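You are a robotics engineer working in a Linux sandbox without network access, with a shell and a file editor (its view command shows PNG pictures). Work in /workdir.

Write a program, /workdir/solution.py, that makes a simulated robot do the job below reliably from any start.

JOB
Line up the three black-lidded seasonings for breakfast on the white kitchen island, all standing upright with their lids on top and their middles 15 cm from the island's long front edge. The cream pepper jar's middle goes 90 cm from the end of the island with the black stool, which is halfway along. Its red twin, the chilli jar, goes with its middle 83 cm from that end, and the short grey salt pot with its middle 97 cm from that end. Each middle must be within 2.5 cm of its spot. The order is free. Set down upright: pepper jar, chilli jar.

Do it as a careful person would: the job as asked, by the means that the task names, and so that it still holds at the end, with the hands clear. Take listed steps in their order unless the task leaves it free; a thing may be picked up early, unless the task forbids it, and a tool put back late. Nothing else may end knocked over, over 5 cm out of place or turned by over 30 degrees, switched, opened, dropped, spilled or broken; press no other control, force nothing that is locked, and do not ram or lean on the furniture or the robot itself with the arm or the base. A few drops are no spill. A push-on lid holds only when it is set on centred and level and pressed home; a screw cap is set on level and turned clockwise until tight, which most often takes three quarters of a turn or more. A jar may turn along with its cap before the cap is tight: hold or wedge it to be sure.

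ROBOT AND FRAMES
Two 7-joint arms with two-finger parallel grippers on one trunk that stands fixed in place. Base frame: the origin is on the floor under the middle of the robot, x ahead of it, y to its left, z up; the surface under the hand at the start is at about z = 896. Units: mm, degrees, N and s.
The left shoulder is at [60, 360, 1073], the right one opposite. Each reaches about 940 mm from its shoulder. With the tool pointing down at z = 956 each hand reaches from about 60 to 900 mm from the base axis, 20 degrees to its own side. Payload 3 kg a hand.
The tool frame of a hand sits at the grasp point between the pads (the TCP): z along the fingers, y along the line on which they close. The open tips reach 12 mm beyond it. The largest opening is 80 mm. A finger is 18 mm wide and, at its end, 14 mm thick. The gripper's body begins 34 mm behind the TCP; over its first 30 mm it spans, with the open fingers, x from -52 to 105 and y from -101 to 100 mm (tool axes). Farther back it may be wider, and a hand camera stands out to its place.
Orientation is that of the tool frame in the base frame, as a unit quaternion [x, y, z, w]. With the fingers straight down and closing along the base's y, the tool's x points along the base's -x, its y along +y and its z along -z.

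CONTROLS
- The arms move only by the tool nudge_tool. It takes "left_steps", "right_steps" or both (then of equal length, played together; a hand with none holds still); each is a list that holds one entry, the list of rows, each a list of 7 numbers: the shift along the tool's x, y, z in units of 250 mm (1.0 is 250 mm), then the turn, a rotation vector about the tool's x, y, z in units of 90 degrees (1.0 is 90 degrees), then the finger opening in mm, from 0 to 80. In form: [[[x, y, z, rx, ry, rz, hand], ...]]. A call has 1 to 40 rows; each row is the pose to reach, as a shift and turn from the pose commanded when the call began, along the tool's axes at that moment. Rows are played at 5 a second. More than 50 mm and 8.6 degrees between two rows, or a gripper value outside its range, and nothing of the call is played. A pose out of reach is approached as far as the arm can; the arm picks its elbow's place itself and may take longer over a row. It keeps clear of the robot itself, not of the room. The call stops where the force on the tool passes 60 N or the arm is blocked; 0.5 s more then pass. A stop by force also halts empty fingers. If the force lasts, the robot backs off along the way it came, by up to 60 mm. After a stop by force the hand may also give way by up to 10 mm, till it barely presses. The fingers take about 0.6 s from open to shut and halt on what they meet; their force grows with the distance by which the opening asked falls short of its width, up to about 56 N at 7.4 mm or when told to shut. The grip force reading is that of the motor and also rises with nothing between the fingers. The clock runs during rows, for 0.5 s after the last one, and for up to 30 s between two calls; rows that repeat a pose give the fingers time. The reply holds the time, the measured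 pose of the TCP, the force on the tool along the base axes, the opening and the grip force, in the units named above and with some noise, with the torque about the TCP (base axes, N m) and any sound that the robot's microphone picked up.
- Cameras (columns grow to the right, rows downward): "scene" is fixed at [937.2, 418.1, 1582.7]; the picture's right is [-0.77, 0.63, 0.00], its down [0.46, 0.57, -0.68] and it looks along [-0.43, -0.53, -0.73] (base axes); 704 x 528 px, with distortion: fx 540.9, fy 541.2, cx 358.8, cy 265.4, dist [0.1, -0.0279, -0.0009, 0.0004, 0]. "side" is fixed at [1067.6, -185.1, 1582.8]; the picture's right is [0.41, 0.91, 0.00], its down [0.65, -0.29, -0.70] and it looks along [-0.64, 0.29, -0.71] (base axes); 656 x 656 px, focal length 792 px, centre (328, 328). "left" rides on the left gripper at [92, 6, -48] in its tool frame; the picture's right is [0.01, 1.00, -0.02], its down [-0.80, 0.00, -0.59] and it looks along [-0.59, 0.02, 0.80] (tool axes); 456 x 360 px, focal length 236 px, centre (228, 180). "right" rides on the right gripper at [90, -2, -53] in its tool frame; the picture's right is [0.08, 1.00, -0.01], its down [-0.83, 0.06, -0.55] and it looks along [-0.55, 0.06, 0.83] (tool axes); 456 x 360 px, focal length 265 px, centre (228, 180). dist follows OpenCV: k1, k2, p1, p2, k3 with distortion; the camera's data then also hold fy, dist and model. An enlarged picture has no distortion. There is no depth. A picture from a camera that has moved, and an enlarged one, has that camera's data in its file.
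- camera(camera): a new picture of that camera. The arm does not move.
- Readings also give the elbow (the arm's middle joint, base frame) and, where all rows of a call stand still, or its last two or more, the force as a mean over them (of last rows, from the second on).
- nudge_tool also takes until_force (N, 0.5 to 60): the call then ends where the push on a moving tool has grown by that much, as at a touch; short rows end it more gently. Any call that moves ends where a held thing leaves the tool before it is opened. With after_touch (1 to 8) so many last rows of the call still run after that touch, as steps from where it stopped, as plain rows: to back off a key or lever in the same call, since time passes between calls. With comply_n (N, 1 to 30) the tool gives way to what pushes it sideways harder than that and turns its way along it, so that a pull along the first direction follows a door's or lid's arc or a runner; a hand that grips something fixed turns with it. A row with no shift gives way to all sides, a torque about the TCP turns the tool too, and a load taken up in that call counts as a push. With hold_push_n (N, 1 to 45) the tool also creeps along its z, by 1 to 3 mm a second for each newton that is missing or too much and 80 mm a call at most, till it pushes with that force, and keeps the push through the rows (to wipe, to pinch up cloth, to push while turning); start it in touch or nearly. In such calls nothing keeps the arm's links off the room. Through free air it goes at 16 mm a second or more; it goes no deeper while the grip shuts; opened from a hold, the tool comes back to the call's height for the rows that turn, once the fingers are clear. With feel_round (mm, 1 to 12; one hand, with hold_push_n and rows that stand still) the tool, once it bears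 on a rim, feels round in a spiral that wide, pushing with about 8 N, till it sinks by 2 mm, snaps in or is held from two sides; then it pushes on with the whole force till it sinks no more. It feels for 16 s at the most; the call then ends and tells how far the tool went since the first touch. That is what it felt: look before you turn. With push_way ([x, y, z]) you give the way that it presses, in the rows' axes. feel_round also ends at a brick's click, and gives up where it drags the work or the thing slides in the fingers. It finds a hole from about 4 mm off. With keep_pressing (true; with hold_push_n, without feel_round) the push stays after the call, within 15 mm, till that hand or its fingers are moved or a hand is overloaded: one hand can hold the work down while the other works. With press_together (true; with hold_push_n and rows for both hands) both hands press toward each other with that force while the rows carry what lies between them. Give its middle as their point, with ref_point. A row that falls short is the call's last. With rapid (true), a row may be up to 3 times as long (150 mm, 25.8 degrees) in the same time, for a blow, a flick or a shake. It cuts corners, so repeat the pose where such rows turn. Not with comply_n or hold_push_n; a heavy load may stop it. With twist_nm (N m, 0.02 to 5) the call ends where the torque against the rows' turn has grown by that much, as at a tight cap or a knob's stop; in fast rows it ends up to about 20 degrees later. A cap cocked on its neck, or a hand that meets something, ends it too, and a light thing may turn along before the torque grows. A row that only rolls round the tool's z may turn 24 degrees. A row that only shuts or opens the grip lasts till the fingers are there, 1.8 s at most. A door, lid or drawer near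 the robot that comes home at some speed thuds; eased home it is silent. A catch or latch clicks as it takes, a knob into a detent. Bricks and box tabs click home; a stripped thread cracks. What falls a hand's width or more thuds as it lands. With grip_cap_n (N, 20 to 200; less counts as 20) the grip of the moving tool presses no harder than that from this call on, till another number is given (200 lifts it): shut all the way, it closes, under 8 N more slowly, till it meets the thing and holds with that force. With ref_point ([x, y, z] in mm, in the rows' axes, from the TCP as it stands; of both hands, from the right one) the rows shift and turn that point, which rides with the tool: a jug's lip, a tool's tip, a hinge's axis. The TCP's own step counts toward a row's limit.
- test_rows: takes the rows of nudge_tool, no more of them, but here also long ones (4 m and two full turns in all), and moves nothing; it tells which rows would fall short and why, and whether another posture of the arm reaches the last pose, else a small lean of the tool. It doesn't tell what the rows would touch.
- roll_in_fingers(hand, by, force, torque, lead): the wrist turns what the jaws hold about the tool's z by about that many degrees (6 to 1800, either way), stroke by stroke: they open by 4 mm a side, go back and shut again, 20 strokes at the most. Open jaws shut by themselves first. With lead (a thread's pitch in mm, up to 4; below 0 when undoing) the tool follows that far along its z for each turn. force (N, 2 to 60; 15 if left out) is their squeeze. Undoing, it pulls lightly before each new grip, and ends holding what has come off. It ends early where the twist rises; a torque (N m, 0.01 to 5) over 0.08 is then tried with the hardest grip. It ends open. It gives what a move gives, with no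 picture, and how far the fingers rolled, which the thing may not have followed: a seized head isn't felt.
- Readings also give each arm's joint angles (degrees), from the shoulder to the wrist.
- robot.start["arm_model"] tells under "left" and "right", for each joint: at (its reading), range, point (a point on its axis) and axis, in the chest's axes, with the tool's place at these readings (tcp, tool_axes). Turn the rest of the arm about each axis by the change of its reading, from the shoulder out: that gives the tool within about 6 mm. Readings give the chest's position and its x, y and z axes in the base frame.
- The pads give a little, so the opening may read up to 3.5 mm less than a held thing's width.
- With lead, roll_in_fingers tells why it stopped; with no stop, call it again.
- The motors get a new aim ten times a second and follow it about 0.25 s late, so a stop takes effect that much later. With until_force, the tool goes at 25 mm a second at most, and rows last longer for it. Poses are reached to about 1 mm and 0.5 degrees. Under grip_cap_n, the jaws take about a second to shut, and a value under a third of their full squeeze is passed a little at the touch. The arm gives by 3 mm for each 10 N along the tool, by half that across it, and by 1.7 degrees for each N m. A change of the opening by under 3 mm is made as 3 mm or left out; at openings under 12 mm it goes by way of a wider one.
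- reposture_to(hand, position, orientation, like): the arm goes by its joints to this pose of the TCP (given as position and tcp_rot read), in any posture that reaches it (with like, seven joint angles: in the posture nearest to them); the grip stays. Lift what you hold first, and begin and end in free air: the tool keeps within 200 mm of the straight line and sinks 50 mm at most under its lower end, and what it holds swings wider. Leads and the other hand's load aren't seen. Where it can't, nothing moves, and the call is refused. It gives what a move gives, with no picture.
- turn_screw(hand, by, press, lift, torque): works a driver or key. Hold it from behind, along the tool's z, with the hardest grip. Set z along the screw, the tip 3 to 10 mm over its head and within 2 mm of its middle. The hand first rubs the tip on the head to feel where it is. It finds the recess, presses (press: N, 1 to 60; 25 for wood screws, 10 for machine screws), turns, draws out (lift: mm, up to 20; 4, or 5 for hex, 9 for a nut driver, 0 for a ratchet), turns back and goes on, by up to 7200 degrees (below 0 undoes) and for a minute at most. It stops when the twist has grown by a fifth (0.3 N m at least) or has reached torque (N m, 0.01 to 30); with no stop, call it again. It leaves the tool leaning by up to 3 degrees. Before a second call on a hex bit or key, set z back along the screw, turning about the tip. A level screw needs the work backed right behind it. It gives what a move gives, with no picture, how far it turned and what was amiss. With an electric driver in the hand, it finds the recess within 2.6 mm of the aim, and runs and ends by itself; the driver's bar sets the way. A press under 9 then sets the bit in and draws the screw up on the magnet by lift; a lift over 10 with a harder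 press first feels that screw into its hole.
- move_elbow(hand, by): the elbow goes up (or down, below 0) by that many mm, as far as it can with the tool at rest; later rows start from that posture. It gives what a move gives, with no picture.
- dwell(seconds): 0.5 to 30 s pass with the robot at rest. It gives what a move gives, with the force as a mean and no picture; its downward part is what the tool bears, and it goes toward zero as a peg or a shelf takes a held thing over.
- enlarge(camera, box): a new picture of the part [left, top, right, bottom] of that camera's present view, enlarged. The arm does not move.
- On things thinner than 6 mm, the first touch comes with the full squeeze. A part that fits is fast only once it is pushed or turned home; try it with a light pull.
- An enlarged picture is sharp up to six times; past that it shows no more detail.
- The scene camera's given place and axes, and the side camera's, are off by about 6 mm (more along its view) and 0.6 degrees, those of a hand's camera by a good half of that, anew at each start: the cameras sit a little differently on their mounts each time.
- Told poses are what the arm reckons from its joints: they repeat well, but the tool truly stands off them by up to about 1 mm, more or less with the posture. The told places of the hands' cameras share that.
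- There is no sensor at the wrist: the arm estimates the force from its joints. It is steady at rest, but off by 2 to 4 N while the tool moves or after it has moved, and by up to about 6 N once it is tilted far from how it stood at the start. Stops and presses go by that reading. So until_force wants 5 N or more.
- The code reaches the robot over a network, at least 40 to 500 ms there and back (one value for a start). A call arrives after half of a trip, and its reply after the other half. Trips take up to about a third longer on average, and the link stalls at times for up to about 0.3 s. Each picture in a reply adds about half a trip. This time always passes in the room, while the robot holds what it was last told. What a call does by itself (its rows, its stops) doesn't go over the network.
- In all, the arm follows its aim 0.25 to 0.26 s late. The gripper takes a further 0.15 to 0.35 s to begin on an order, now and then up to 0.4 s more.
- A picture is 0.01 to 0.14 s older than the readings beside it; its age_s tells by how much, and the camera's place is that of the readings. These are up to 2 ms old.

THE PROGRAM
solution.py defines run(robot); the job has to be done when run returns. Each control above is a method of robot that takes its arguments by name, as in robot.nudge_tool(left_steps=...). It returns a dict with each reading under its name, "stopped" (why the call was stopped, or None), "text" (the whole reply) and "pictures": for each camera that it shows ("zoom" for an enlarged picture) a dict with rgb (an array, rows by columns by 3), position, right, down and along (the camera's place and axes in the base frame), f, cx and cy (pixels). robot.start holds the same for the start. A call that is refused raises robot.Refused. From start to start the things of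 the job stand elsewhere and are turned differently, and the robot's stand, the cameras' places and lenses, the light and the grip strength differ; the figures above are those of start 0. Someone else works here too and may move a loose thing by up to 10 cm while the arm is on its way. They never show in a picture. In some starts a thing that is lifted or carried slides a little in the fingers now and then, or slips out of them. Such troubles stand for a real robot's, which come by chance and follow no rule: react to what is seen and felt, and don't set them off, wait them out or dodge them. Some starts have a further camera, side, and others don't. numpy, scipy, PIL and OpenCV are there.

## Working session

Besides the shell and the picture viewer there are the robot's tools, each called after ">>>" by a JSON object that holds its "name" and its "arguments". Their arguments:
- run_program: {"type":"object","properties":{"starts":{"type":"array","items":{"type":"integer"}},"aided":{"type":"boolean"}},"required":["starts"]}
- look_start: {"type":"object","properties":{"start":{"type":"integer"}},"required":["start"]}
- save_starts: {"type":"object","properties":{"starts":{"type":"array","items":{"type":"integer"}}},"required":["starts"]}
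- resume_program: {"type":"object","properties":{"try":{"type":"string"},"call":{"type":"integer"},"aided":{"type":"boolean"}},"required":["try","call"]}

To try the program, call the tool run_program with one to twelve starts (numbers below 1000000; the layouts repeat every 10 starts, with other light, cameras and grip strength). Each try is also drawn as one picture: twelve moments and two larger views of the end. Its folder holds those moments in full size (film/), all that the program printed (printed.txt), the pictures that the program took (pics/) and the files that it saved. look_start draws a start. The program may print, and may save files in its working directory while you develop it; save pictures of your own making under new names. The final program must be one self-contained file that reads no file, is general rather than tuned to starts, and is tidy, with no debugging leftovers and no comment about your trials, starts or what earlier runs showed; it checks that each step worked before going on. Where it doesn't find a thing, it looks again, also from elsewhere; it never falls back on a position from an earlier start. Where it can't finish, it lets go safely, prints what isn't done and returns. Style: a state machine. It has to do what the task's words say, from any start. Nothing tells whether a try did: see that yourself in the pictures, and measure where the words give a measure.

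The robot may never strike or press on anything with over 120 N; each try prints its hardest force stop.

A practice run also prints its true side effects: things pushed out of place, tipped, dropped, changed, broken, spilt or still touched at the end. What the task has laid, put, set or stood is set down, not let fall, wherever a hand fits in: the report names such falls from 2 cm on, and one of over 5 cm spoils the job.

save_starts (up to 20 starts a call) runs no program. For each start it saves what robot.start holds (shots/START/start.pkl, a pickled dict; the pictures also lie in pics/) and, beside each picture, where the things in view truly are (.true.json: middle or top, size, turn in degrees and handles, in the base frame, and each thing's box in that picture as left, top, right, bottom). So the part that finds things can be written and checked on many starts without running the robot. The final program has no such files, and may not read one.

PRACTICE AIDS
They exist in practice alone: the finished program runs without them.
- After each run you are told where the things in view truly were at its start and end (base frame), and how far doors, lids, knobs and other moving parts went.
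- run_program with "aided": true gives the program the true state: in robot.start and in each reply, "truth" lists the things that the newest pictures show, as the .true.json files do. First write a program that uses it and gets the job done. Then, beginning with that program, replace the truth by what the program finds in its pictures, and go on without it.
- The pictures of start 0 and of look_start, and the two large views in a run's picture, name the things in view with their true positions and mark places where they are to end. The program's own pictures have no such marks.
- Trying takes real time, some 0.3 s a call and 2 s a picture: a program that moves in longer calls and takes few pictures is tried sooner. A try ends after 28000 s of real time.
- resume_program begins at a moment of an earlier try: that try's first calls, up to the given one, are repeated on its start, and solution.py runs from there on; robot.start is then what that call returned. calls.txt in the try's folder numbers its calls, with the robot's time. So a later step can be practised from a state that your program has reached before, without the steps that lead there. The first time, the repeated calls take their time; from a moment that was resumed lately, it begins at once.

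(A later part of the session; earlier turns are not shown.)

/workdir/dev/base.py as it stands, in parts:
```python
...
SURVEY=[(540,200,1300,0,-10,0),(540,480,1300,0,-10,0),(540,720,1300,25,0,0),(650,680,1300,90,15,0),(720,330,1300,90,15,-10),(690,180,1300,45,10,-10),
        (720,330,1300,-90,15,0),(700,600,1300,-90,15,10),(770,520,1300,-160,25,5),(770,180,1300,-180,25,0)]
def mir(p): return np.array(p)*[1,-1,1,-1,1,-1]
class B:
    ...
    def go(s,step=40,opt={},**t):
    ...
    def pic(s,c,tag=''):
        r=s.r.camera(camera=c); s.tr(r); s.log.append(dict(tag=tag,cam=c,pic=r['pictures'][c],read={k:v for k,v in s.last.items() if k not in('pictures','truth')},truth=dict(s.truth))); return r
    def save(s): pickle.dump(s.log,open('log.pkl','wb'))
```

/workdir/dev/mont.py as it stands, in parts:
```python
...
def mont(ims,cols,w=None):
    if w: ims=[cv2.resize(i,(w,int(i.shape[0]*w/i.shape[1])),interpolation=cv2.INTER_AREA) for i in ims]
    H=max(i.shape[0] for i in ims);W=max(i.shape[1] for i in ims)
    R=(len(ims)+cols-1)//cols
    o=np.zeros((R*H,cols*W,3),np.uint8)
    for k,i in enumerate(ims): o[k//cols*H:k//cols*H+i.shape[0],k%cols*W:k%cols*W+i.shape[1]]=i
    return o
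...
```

```bash
cd /workdir; grep -H moved runs/005_*/out.txt | cut -c10-; echo; sed -n '13,60p' runs/005_start9/out.txt | tr -s ' ' | cut -c1-330; grep -h "go " runs/005_*/out.txt | grep -v "None" | tr -s ' '| cut -c1-260 | head -8
```

```text
start0/out.txt:   moved salt pot [704.0, 197.0, 916.0] [704.0, 196.0, 947.0] 1
start0/out.txt:   moved salt pot [704.0, 196.0, 946.0] [710.0, 73.0, 947.0] 0
start0/out.txt:   moved salt pot [710.0, 74.0, 947.0] [718.0, -50.0, 948.0] 0
start0/out.txt:   moved salt pot [718.0, -50.0, 948.0] [717.0, -50.0, 932.0] 1
start0/out.txt:   moved salt pot [717.0, -50.0, 932.0] [718.0, -50.0, 916.0] 0
start0/out.txt:   moved chilli jar [631.0, -208.0, 941.0] [631.0, -208.0, 971.0] 1
start0/out.txt:   moved chilli jar [631.0, -208.0, 971.0] [631.0, -208.0, 1051.0] 1
start0/out.txt:   moved chilli jar [631.0, -208.0, 1051.0] [671.0, -59.0, 1051.0] 0
start0/out.txt:   moved chilli jar [671.0, -59.0, 1051.0] [712.0, 90.0, 1051.0] 0
start0/out.txt:   moved chilli jar [712.0, 90.0, 1051.0] [712.0, 89.0, 956.0] 0
start0/out.txt:   moved chilli jar [712.0, 89.0, 956.0] [712.0, 89.0, 941.0] 1
start0/out.txt:   moved white pepper jar [605.0, -86.0, 941.0] [605.0, -86.0, 971.0] 1
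start0/out.txt:   moved white pepper jar [605.0, -86.0, 971.0] [605.0, -86.0, 1051.0] 0
start0/out.txt:   moved white pepper jar [605.0, -86.0, 1051.0] [659.0, -35.0, 1051.0] 3
start0/out.txt:   moved white pepper jar [659.0, -35.0, 1051.0] [714.0, 20.0, 1050.0] 0
start0/out.txt:   moved white pepper jar [715.0, 20.0, 1050.0] [715.0, 20.0, 956.0] 1
start0/out.txt:   moved white pepper jar [715.0, 20.0, 956.0] [716.0, 19.0, 941.0] 0
start1/out.txt:   moved salt pot [603.0, 342.0, 914.0] [603.0, 342.0, 944.0] 0
start1/out.txt:   moved salt pot [603.0, 342.0, 943.0] [656.0, 125.0, 943.0] 0
start1/out.txt:   moved chilli jar [677.0, -197.0, 939.0] [676.0, -208.0, 939.0] 0
start1/out.txt:   moved salt pot [656.0, 125.0, 943.0] [708.0, -91.0, 942.0] 0
start1/out.txt:   moved chilli jar [676.0, -208.0, 939.0] [675.0, -212.0, 939.0] 0
start1/out.txt:   moved salt pot [707.0, -91.0, 942.0] [708.0, -92.0, 928.0] 1
start1/out.txt:   moved salt pot [708.0, -92.0, 928.0] [708.0, -92.0, 914.0] 0
start1/out.txt:   moved chilli jar [674.0, -212.0, 939.0] [674.0, -212.0, 969.0] 0
start1/out.txt:   moved chilli jar [674.0, -212.0, 969.0] [674.0, -212.0, 1049.0] 1
start1/out.txt:   moved chilli jar [674.0, -212.0, 1049.0] [690.0, -81.0, 1050.0] 0
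start1/out.txt:   moved chilli jar [690.0, -81.0, 1050.0] [707.0, 47.0, 1048.0] 1
start1/out.txt:   moved chilli jar [707.0, 47.0, 1048.0] [708.0, 48.0, 955.0] 0
start1/out.txt:   moved chilli jar [708.0, 48.0, 955.0] [708.0, 48.0, 939.0] 1
start1/out.txt:   moved egg [935.0, -617.0, 918.0] [965.0, -664.0, 918.0] 0
start1/out.txt:   moved white pepper jar [602.0, -413.0, 939.0] [603.0, -413.0, 969.0] 1
start1/out.txt:   moved egg [965.0, -664.0, 918.0] [935.0, -617.0, 918.0] 0
start1/out.txt:   moved egg [935.0, -617.0, 918.0] [965.0, -664.0, 918.0] 0
start1/out.txt:   moved white pepper jar [603.0, -413.0, 969.0] [603.0, -413.0, 1049.0] 1
start1/out.txt:   moved egg [965.0, -664.0, 918.0] [935.0, -617.0, 918.0] 0
start1/out.txt:   moved white pepper jar [603.0, -413.0, 1049.0] [655.0, -219.0, 1049.0] 3
start1/out.txt:   moved white pepper jar [655.0, -219.0, 1049.0] [708.0, -22.0, 1049.0] 1
start1/out.txt:   moved white pepper jar [708.0, -23.0, 1049.0] [708.0, -22.0, 954.0] 1
start1/out.txt:   moved white pepper jar [708.0, -22.0, 954.0] [708.0, -22.0, 939.0] 0
start4/out.txt:   moved egg [936.0, -580.0, 920.0] [965.0, -627.0, 920.0] 0
start4/out.txt:   moved egg [965.0, -627.0, 920.0] [936.0, -580.0, 920.0] 0
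start4/out.txt:   moved egg [936.0, -580.0, 920.0] [965.0, -627.0, 920.0] 0
start4/out.txt:   moved egg [965.0, -627.0, 920.0] [936.0, -580.0, 920.0] 0
start4/out.txt:   moved egg [936.0, -580.0, 920.0] [965.0, -627.0, 920.0] 0
start4/out.txt:   moved salt pot [619.0, 446.0, 916.0] [620.0, 446.0, 946.0] 0
start4/out.txt:   moved salt pot [620.0, 446.0, 946.0] [667.0, 191.0, 947.0] 1
start4/out.txt:   moved white pepper jar [728.0, -154.0, 941.0] [732.0, -168.0, 941.0] 0
start4/out.txt:   moved salt pot [667.0, 191.0, 947.0] [715.0, -63.0, 945.0] 0
start4/out.txt:   moved salt pot [715.0, -64.0, 945.0] [717.0, -66.0, 941.0] 3
start4/out.txt:   moved salt pot [717.0, -67.0, 942.0] [718.0, -71.0, 915.0] 0
start4/out.txt:   moved egg [965.0, -627.0, 920.0] [936.0, -580.0, 920.0] 0
start4/out.txt:   moved egg [936.0, -580.0, 920.0] [965.0, -627.0, 920.0] 0
start4/out.txt:   moved egg [965.0, -627.0, 920.0] [936.0, -580.0, 920.0] 0
start4/out.txt:   moved egg [936.0, -580.0, 920.0] [965.0, -627.0, 920.0] 0
start4/out.txt:   moved egg [965.0, -627.0, 920.0] [936.0, -580.0, 920.0] 0
start4/out.txt:   moved egg [936.0, -580.0, 920.0] [965.0, -627.0, 920.0] 0
start4/out.txt:   moved egg [965.0, -627.0, 920.0] [936.0, -580.0, 920.0] 0
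start4/out.txt:   moved egg [936.0, -580.0, 920.0] [965.0, -627.0, 920.0] 0
start4/out.txt:   moved egg [965.0, -627.0, 920.0] [936.0, -580.0, 920.0] 0
start4/out.txt:   moved egg [936.0, -580.0, 920.0] [965.0, -627.0, 920.0] 0
start4/out.txt:   moved egg [965.0, -627.0, 920.0] [936.0, -580.0, 920.0] 0
start4/out.txt:   moved chilli jar [771.0, -382.0, 941.0] [771.0, -381.0, 971.0] 0
start4/out.txt:   moved chilli jar [771.0, -381.0, 971.0] [771.0, -382.0, 1051.0] 0
start4/out.txt:   moved chilli jar [771.0, -382.0, 1051.0] [741.0, -153.0, 1050.0] 0
start4/out.txt:   moved chilli jar [741.0, -153.0, 1050.0] [713.0, 76.0, 1052.0] 0
start4/out.txt:   moved chilli jar [713.0, 76.0, 1052.0] [712.0, 75.0, 957.0] 0
start4/out.txt:   moved chilli jar [712.0, 75.0, 957.0] [712.0, 76.0, 941.0] 1
start4/out.txt:   moved white pepper jar [736.0, -171.0, 941.0] [736.0, -171.0, 971.0] 1
start4/out.txt:   moved white pepper jar [736.0, -171.0, 971.0] [735.0, -171.0, 1051.0] 1
start4/out.txt:   moved white pepper jar [735.0, -171.0, 1051.0] [724.0, -84.0, 1051.0] 3
start4/out.txt:   moved white pepper jar [724.0, -84.0, 1051.0] [715.0, 6.0, 1051.0] 1
start4/out.txt:   moved white pepper jar [715.0, 6.0, 1051.0] [714.0, 6.0, 956.0] 1
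start4/out.txt:   moved white pepper jar [714.0, 6.0, 956.0] [714.0, 7.0, 941.0] 1
start6/out.txt:   moved egg [960.0, -596.0, 919.0] [993.0, -553.0, 919.0] 0
start6/out.txt:   moved egg [993.0, -553.0, 919.0] [960.0, -596.0, 919.0] 0
start6/out.txt:   moved egg [960.0, -596.0, 919.0] [993.0, -553.0, 919.0] 0
start6/out.txt:   moved egg [993.0, -553.0, 919.0] [960.0, -596.0, 919.0] 0
start6/out.txt:   moved egg [960.0, -596.0, 919.0] [993.0, -553.0, 919.0] 0
start6/out.txt:   moved salt pot [772.0, 209.0, 914.0] [772.0, 208.0, 945.0] 0
start6/out.txt:   moved salt pot [773.0, 208.0, 944.0] [740.0, 73.0, 945.0] 0
start6/out.txt:   moved salt pot [740.0, 73.0, 945.0] [708.0, -62.0, 944.0] 0
start6/out.txt:   moved salt pot [708.0, -61.0, 944.0] [708.0, -62.0, 929.0] 0
start6/out.txt:   moved salt pot [708.0, -62.0, 929.0] [710.0, -62.0, 914.0] 0
start6/out.txt:   moved chilli jar [624.0, -150.0, 940.0] [624.0, -150.0, 970.0] 0
start6/out.txt:   moved chilli jar [624.0, -150.0, 970.0] [624.0, -150.0, 1050.0] 0
start6/out.txt:   moved chilli jar [624.0, -150.0, 1050.0] [667.0, -36.0, 1049.0] 1
start6/out.txt:   moved chilli jar [667.0, -36.0, 1050.0] [709.0, 78.0, 1050.0] 0
start6/out.txt:   moved chilli jar [710.0, 78.0, 1050.0] [709.0, 78.0, 955.0] 0
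start6/out.txt:   moved chilli jar [709.0, 78.0, 955.0] [710.0, 77.0, 940.0] 0
start6/out.txt:   moved white pepper jar [761.0, -169.0, 940.0] [761.0, -169.0, 970.0] 0
start6/out.txt:   moved white pepper jar [761.0, -169.0, 970.0] [761.0, -168.0, 1050.0] 0
start6/out.txt:   moved white pepper jar [761.0, -168.0, 1050.0] [734.0, -82.0, 1050.0] 3
start6/out.txt:   moved white pepper jar [734.0, -81.0, 1050.0] [708.0, 9.0, 1048.0] 0
start6/out.txt:   moved white pepper jar [708.0, 9.0, 1048.0] [709.0, 8.0, 955.0] 0
start6/out.txt:   moved white pepper jar [709.0, 8.0, 955.0] [709.0, 8.0, 940.0] 0
start7/out.txt:   moved egg [876.0, -742.0, 932.0] [923.0, -714.0, 932.0] 0
start7/out.txt:   moved egg [923.0, -714.0, 932.0] [876.0, -742.0, 932.0] 0
start7/out.txt:   moved egg [876.0, -742.0, 932.0] [923.0, -714.0, 932.0] 0
start7/out.txt:   moved egg [923.0, -714.0, 932.0] [876.0, -742.0, 932.0] 0
start7/out.txt:   moved egg [876.0, -742.0, 932.0] [923.0, -714.0, 932.0] 0
start7/out.txt:   moved egg [923.0, -714.0, 932.0] [876.0, -742.0, 932.0] 0
start7/out.txt:   moved egg [876.0, -742.0, 932.0] [923.0, -714.0, 932.0] 0
start7/out.txt:   moved egg [923.0, -714.0, 932.0] [876.0, -742.0, 932.0] 0
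start7/out.txt:   moved egg [876.0, -742.0, 932.0] [923.0, -714.0, 932.0] 0
start7/out.txt:   moved egg [923.0, -714.0, 932.0] [876.0, -742.0, 932.0] 0
start7/out.txt:   moved egg [876.0, -742.0, 932.0] [923.0, -714.0, 932.0] 0
start7/out.txt:   moved salt pot [821.0, 236.0, 928.0] [820.0, 236.0, 959.0] 1
start7/out.txt:   moved salt pot [820.0, 236.0, 958.0] [762.0, 25.0, 957.0] 1
start7/out.txt:   moved salt pot [762.0, 25.0, 957.0] [707.0, -167.0, 958.0] 1
start7/out.txt:   moved salt pot [706.0, -169.0, 956.0] [702.0, -177.0, 938.0] 1
start7/out.txt:   moved salt pot [702.0, -177.0, 938.0] [699.0, -174.0, 928.0] 0
start7/out.txt:   moved egg [923.0, -714.0, 932.0] [876.0, -742.0, 932.0] 0
start7/out.txt:   moved egg [876.0, -742.0, 932.0] [923.0, -714.0, 932.0] 0
start7/out.txt:   moved egg [923.0, -714.0, 932.0] [876.0, -742.0, 932.0] 0
start7/out.txt:   moved egg [876.0, -742.0, 932.0] [923.0, -714.0, 932.0] 0
start7/out.txt:   moved egg [923.0, -714.0, 932.0] [876.0, -742.0, 932.0] 0
start7/out.txt:   moved egg [876.0, -742.0, 932.0] [923.0, -714.0, 932.0] 0
start7/out.txt:   moved egg [923.0, -714.0, 932.0] [876.0, -742.0, 932.0] 0
start7/out.txt:   moved egg [876.0, -742.0, 932.0] [923.0, -714.0, 932.0] 0
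start7/out.txt:   moved egg [923.0, -714.0, 932.0] [876.0, -742.0, 932.0] 0
start7/out.txt:   moved egg [876.0, -742.0, 932.0] [923.0, -714.0, 932.0] 0
start7/out.txt:   moved egg [923.0, -714.0, 932.0] [876.0, -742.0, 932.0] 0
start7/out.txt:   moved egg [876.0, -742.0, 932.0] [923.0, -714.0, 932.0] 0
start7/out.txt:   moved egg [923.0, -714.0, 932.0] [876.0, -742.0, 932.0] 0
start7/out.txt:   moved egg [876.0, -742.0, 932.0] [923.0, -714.0, 932.0] 0
start7/out.txt:   moved egg [923.0, -714.0, 932.0] [876.0, -742.0, 932.0] 0
start7/out.txt:   moved egg [876.0, -742.0, 932.0] [923.0, -714.0, 932.0] 0
start7/out.txt:   moved chilli jar [657.0, -437.0, 954.0] [657.0, -437.0, 983.0] 1
start7/out.txt:   moved egg [923.0, -714.0, 932.0] [876.0, -742.0, 932.0] 0
start7/out.txt:   moved egg [876.0, -742.0, 932.0] [923.0, -714.0, 932.0] 0
start7/out.txt:   moved chilli jar [657.0, -437.0, 983.0] [657.0, -438.0, 1063.0] 0
start7/out.txt:   moved egg [923.0, -714.0, 932.0] [876.0, -742.0, 932.0] 0
start7/out.txt:   moved egg [876.0, -742.0, 932.0] [923.0, -714.0, 932.0] 0
start7/out.txt:   moved chilli jar [657.0, -438.0, 1063.0] [689.0, -241.0, 1063.0] 1
start7/out.txt:   moved chilli jar [689.0, -242.0, 1063.0] [721.0, -46.0, 1062.0] 0
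start7/out.txt:   moved chilli jar [721.0, -46.0, 1062.0] [721.0, -47.0, 968.0] 0
start7/out.txt:   moved chilli jar [721.0, -47.0, 968.0] [721.0, -45.0, 954.0] 0
start7/out.txt:   moved white pepper jar [586.0, -259.0, 954.0] [586.0, -259.0, 984.0] 1
start7/out.txt:   moved white pepper jar [586.0, -259.0, 984.0] [586.0, -259.0, 1064.0] 1
start7/out.txt:   moved white pepper jar [586.0, -259.0, 1064.0] [648.0, -188.0, 1065.0] 3
start7/out.txt:   moved white pepper jar [648.0, -189.0, 1065.0] [713.0, -115.0, 1064.0] 0
start7/out.txt:   moved white pepper jar [712.0, -115.0, 1064.0] [712.0, -115.0, 970.0] 1
start7/out.txt:   moved white pepper jar [712.0, -115.0, 970.0] [712.0, -115.0, 954.0] 0
start9/out.txt:   moved salt pot [561.0, 409.0, 923.0] [560.0, 409.0, 952.0] 0
start9/out.txt:   moved salt pot [560.0, 409.0, 952.0] [589.0, 316.0, 923.0] 0
start9/out.txt:   moved white pepper jar [637.0, -113.0, 949.0] [649.0, -193.0, 949.0] 0
start9/out.txt:   moved chilli jar [758.0, -282.0, 949.0] [758.0, -282.0, 979.0] 1
start9/out.txt:   moved chilli jar [758.0, -282.0, 979.0] [758.0, -282.0, 1060.0] 0
start9/out.txt:   moved chilli jar [758.0, -282.0, 1060.0] [714.0, -109.0, 1060.0] 1
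start9/out.txt:   moved chilli jar [714.0, -109.0, 1060.0] [672.0, 64.0, 1059.0] 0
start9/out.txt:   moved chilli jar [672.0, 64.0, 1059.0] [670.0, 65.0, 965.0] 0
start9/out.txt:   moved chilli jar [670.0, 65.0, 965.0] [671.0, 65.0, 949.0] 1
start9/out.txt:   moved white pepper jar [649.0, -198.0, 949.0] [649.0, -198.0, 979.0] 1
start9/out.txt:   moved white pepper jar [649.0, -198.0, 979.0] [649.0, -198.0, 1059.0] 1
start9/out.txt:   moved white pepper jar [649.0, -198.0, 1059.0] [659.0, -103.0, 1059.0] 3
start9/out.txt:   moved white pepper jar [659.0, -103.0, 1059.0] [671.0, -6.0, 1059.0] 0
start9/out.txt:   moved white pepper jar [671.0, -6.0, 1059.0] [671.0, -5.0, 963.0] 1
start9/out.txt:   moved white pepper jar [671.0, -5.0, 963.0] [672.0, -6.0, 949.0] 0

go left [ 720 330 1300 -90 15 0] err [-1.1 0.3 0.7] F [1.0, -1.3, -1.6] w 80.0 0.2 None 19.4 []
go right [ 720 -330 1300 90 15 0] err [0.5 0.9 0.6] F [0.0, -1.1, 0.7] w 80.0 0.0 None 19.4 []
go left [ 700 600 1300 -90 15 10] err [-0.3 0. 0.2] F [0.4, -1.1, -2.4] w 80.0 0.0 None 21.8 []
go right [ 700 -600 1300 90 15 -10] err [-0.1 -0.9 -0.2] F [-1.4, -1.5, 0.1] w 80.0 0.0 None 21.8 []
go left [ 770 520 1300 -160 25 5] err [ 0.5 -0.5 -0.3] F [1.0, -1.1, -4.1] w 80.0 0.1 None 24.9 []
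go right [ 770 -520 1300 160 25 -5] err [ 0.8 0.2 -0.1] F [-1.4, -1.6, 1.3] w 80.0 0.1 None 24.9 []
go left [ 770 180 1300 -180 25 0] err [0.1 0.2 0.8] F [1.1, -0.8, -0.7] w 80.0 0.0 None 27.6 []
go right [ 770 -180 1300 180 25 0] err [-0.8 0.1 -1.3] F [1.0, -1.0, -0.3] w 80.0 0.1 None 27.6 []
go left [ 420 400 1250 0 0 0] err [ 0.4 0.7 -0.9] F [1.2, -1.0, -0.3] w 80.0 0.0 None 33.8 []
go right [ 420 -400 1250 0 0 0] err [-0.4 -0.4 2.5] F [1.3, -1.5, -0.3] w 80.0 0.0 None 33.8 []
salt pot
go left [ 541. 409. 1093. 0. 12. 0.] err [-0.3 -0.3 -0.8] F [0.0, -1.9, -1.8] w 80.0 0.2 None 35.6 []
go left [553. 409. 973. 0. 12. 0.] err [ 1.1 -0.4 0.4] F [0.8, 0.5, -1.9] w 80.0 0.2 None 37.6 []
go left [561. 409. 929. 0. 12. 0.] err [-0.3 0.3 0.5] F [0.9, -1.9, -1.3] w 80.0 0.0 None 39.5 []
go left [561. 409. 930. 0. 12. 0.] err [-0.1 0. 0. ] F [0.0, -1.3, -1.5] w 51.1 58.1 None 41.3 []
go left [561. 409. 960. 0. 12. 0.] err [-0.5 0. -0.4] F [1.4, -0.6, -3.2] w 51.1 57.7 None 42.8 []
 moved salt pot [561.0, 409.0, 923.0] [560.0, 409.0, 952.0] 0
go left [560. 409. 959. 0. 12. 0.] err [0.1 0.1 0.1] F [0.3, -0.8, -2.1] w 51.1 58.1 None 43.8 []
go left [616. 167. 959. 0. 12. 0.] err [-25.3 114.3 0.3] F [0.4, -0.9, -1.3] w 41.1 0.1 stopped in row 7 (left hand): the held thing left the tool; the commanded pose is now the measured one 45.7 ['stopped in row 7 (left hand): the held thing left the tool; the commanded pose is now the measured one']
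 moved salt pot [560.0, 409.0, 952.0] [589.0, 316.0, 923.0] 0
go left [671. -75. 959. 0. 12. 0.] err [-0.3 -0.1 0.6] F [0.6, -0.8, -2.8] w 0.0 32.7 None 50.3 []
 moved white pepper jar [637.0, -113.0, 949.0] [649.0, -193.0, 949.0] 0
go left [671. -75. 944. 0. 12. 0.] err [ 0.1 -0.1 -0.2] F [-2.5, -1.0, -1.9] w 0.0 32.4 None 51.6 []
go left [671. -75. 924. 0. 12. 0.] err [ 0.6 0.3 -0.6] F [0.3, -1.0, 0.1] w 0.0 32.5 None 55.2 []
go left [672. -75. 923. 0. 12. 0.] err [-0.5 -0.3 -0.2] F [0.2, -2.0, -0.6] w 79.6 0.1 None 56.6 []
go left [ 671. -75. 1043. 0. 12. 0.] err [-0.1 0.1 0.6] F [1.8, -0.7, -2.2] w 79.6 0.1 None 59.0 []
go left [ 420 400 1250 0 0 0] err [-0.4 1.4 -1.9] F [1.0, -1.5, -2.2] w 79.6 0.0 None 63.0 []
chilli jar
go right [ 738. -281. 1093. 0. 12. 0.] err [-0.3 -0.2 -1.2] F [-0.4, -1.9, -0.3] w 80.0 0.1 None 65.8 []
go right [ 750. -281. 1026. 0. 12. 0.] err [0.2 0.1 0.9] F [-0.4, -1.4, -0.1] w 80.0 0.1 None 67.5 []
go right [ 758. -281. 982. 0. 12. 0.] err [ 0.6 -0.4 -0.2] F [0.0, -1.8, -0.1] w 80.0 0.0 None 69.3 []
go right [ 759. -281. 982. 0. 12. 0.] err [-0.1 -0.2 0. ] F [-0.6, -1.0, 0.2] w 40.3 58.5 None 70.9 []
go right [ 758. -282. 1012. 0. 12. 0.] err [-0.1 -0.1 -0.2] F [0.6, -1.2, -2.1] w 40.3 57.8 None 72.3 []
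 moved chilli jar [758.0, -282.0, 949.0] [758.0, -282.0, 979.0] 1
go right [ 758. -282. 1092. 0. 12. 0.] err [0. 0.4 0.7] F [-0.8, -0.7, -2.3] w 40.3 58.7 None 74.3 []
 moved chilli jar [758.0, -282.0, 979.0] [758.0, -282.0, 1060.0] 0
go right [ 715. -108. 1092. 0. 12. 0.] err [-0.1 0.2 0.1] F [-0.1, -2.0, -1.7] w 40.3 58.0 None 76.9 []
 moved chilli jar [758.0, -282.0, 1060.0] [714.0, -109.0, 1060.0] 1
go right [ 671. 65. 1092. 0. 12. 0.] err [ 0.7 -0.2 -0.2] F [0.6, -1.5, -2.2] w 40.3 58.5 None 79.5 []
 moved chilli jar [714.0, -109.0, 1060.0] [672.0, 64.0, 1059.0] 0
go right [671. 65. 997. 0. 12. 0.] err [-0.3 0.4 0.3] F [-0.2, -1.3, -1.9] w 40.3 58.3 None 81.8 []
 moved chilli jar [672.0, 64.0, 1059.0] [670.0, 65.0, 965.0] 0
go right [671. 65. 977. 0. 12. 0.] err [0.1 0. 4.7] F [-0.8, -0.8, -0.5] w 40.3 58.5 stopped in row 14 (right hand): the force on the tool changed by as much as was asked; the commanded pose now lies on the row's line, as far along as the tool got 85.2 ["stopped in row 14 (right hand): the force on the tool changed by as much as
 moved chilli jar [670.0, 65.0, 965.0] [671.0, 65.0, 949.0] 1
go right [671. 65. 982. 0. 12. 0.] err [0.1 0.1 0. ] F [0.5, -1.2, -0.4] w 80.0 0.0 None 86.1 []
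go right [ 671. 65. 1102. 0. 12. 0.] err [-0.5 -0.3 0.3] F [1.0, -1.1, -0.7] w 80.0 0.1 None 88.5 []
go right [ 420 -400 1250 0 0 0] err [-0.1 0.3 0.7] F [1.3, -1.4, -0.7] w 80.0 0.1 None 92.2 []
white pepper jar
go left [717. -51. 917. 0. 12. 0.] err [ 0.4 -0.4 4.4] F [1.3, -0.5, 1.9] w 50.7 55.9 stopped in row 15 (left hand): the force on the tool changed by as much as was asked; the commanded pose now lies on the row's line, as far along as the tool got 65.7 ["stopp
go right [713. 89. 967. 0. 12. 0.] err [-0.1 -0.3 4.8] F [-0.8, 0.6, -1.9] w 41.1 56.2 stopped in row 15 (right hand): the force on the tool changed by as much as was asked; the commanded pose now lies on the row's line, as far along as the tool got 99.7 ["sto
go right [715. 19. 967. 90. 0. 12.] err [ 0.4 -0.1 5.2] F [-0.7, 0.8, -1.7] w 41.1 56.1 stopped in row 14 (right hand): the force on the tool changed by as much as was asked; the commanded pose now lies on the row's line, as far along as the tool got 133.9 ["s
go left [708. -92. 914. 0. 12. 0.] err [ 0.1 -0.3 6.1] F [0.2, -0.1, 1.0] w 51.0 56.8 stopped in row 14 (left hand): the force on the tool changed by as much as was asked; the commanded pose now lies on the row's line, as far along as the tool got 68.2 ["stopp
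go right [708. 48. 966. 0. 12. 0.] err [0.3 0.5 5.1] F [-0.1, -0.6, 1.1] w 41.9 56.5 stopped in row 14 (right hand): the force on the tool changed by as much as was asked; the commanded pose now lies on the row's line, as far along as the tool got 102.5 ["stop
go right [708. -22. 966. 90. 0. 12.] err [0.1 0. 5.3] F [0.8, 1.3, 0.7] w 41.6 56.9 stopped in row 14 (right hand): the force on the tool changed by as much as was asked; the commanded pose now lies on the row's line, as far along as the tool got 137.5 ["stopp
go left [715. -65. 916. 0. 12. 0.] err [ 1.9 -2.8 31.9] F [-1.9, -0.2, -0.5] w 50.6 36.1 stopped in row 4 (left hand): the force on the tool changed by as much as was asked; the commanded pose now lies on the row's line, as far along as the tool got 61.6 ["sto
go right [713. 75. 968. 0. 12. 0.] err [-0.3 0.4 4.7] F [0.6, 0.5, -1.6] w 41.2 35.8 stopped in row 15 (right hand): the force on the tool changed by as much as was asked; the commanded pose now lies on the row's line, as far along as the tool got 96.6 ["stopp
```

```bash
cd /workdir; mkdir -p data; for s in 0 1 4 6 7 9; do cp runs/005_start$s/log.pkl data/$s.pkl; done
cat dev/base.py > solution.py; cat >> solution.py <<'E'
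def run(robot):
    import sys; sys.stdout=open('out.txt','w',buffering=1)
    b=B(robot)
    for p in SURVEY:
        b.go(left=np.array(p),right=mir(p)); b.pic('left','survey'); b.pic('right','survey')
    b.save()
E
python3 - <<'E'
import pickle,sys,cv2
sys.path.insert(0,'dev'); from mont import mont
L=pickle.load(open('data/6.pkl','rb'))
cv2.imwrite('view/a.png',mont([l['pic']['rgb'][...,::-1] for l in L[:20:2]+L[1:20:2]],5,380))
L=pickle.load(open('data/9.pkl','rb'))
cv2.imwrite('view/b.png',mont([l['pic']['rgb'][...,::-1] for l in L[20:26]+L[28:34]+L[38:44]],6,300))
E
```

```text
(no output)
```

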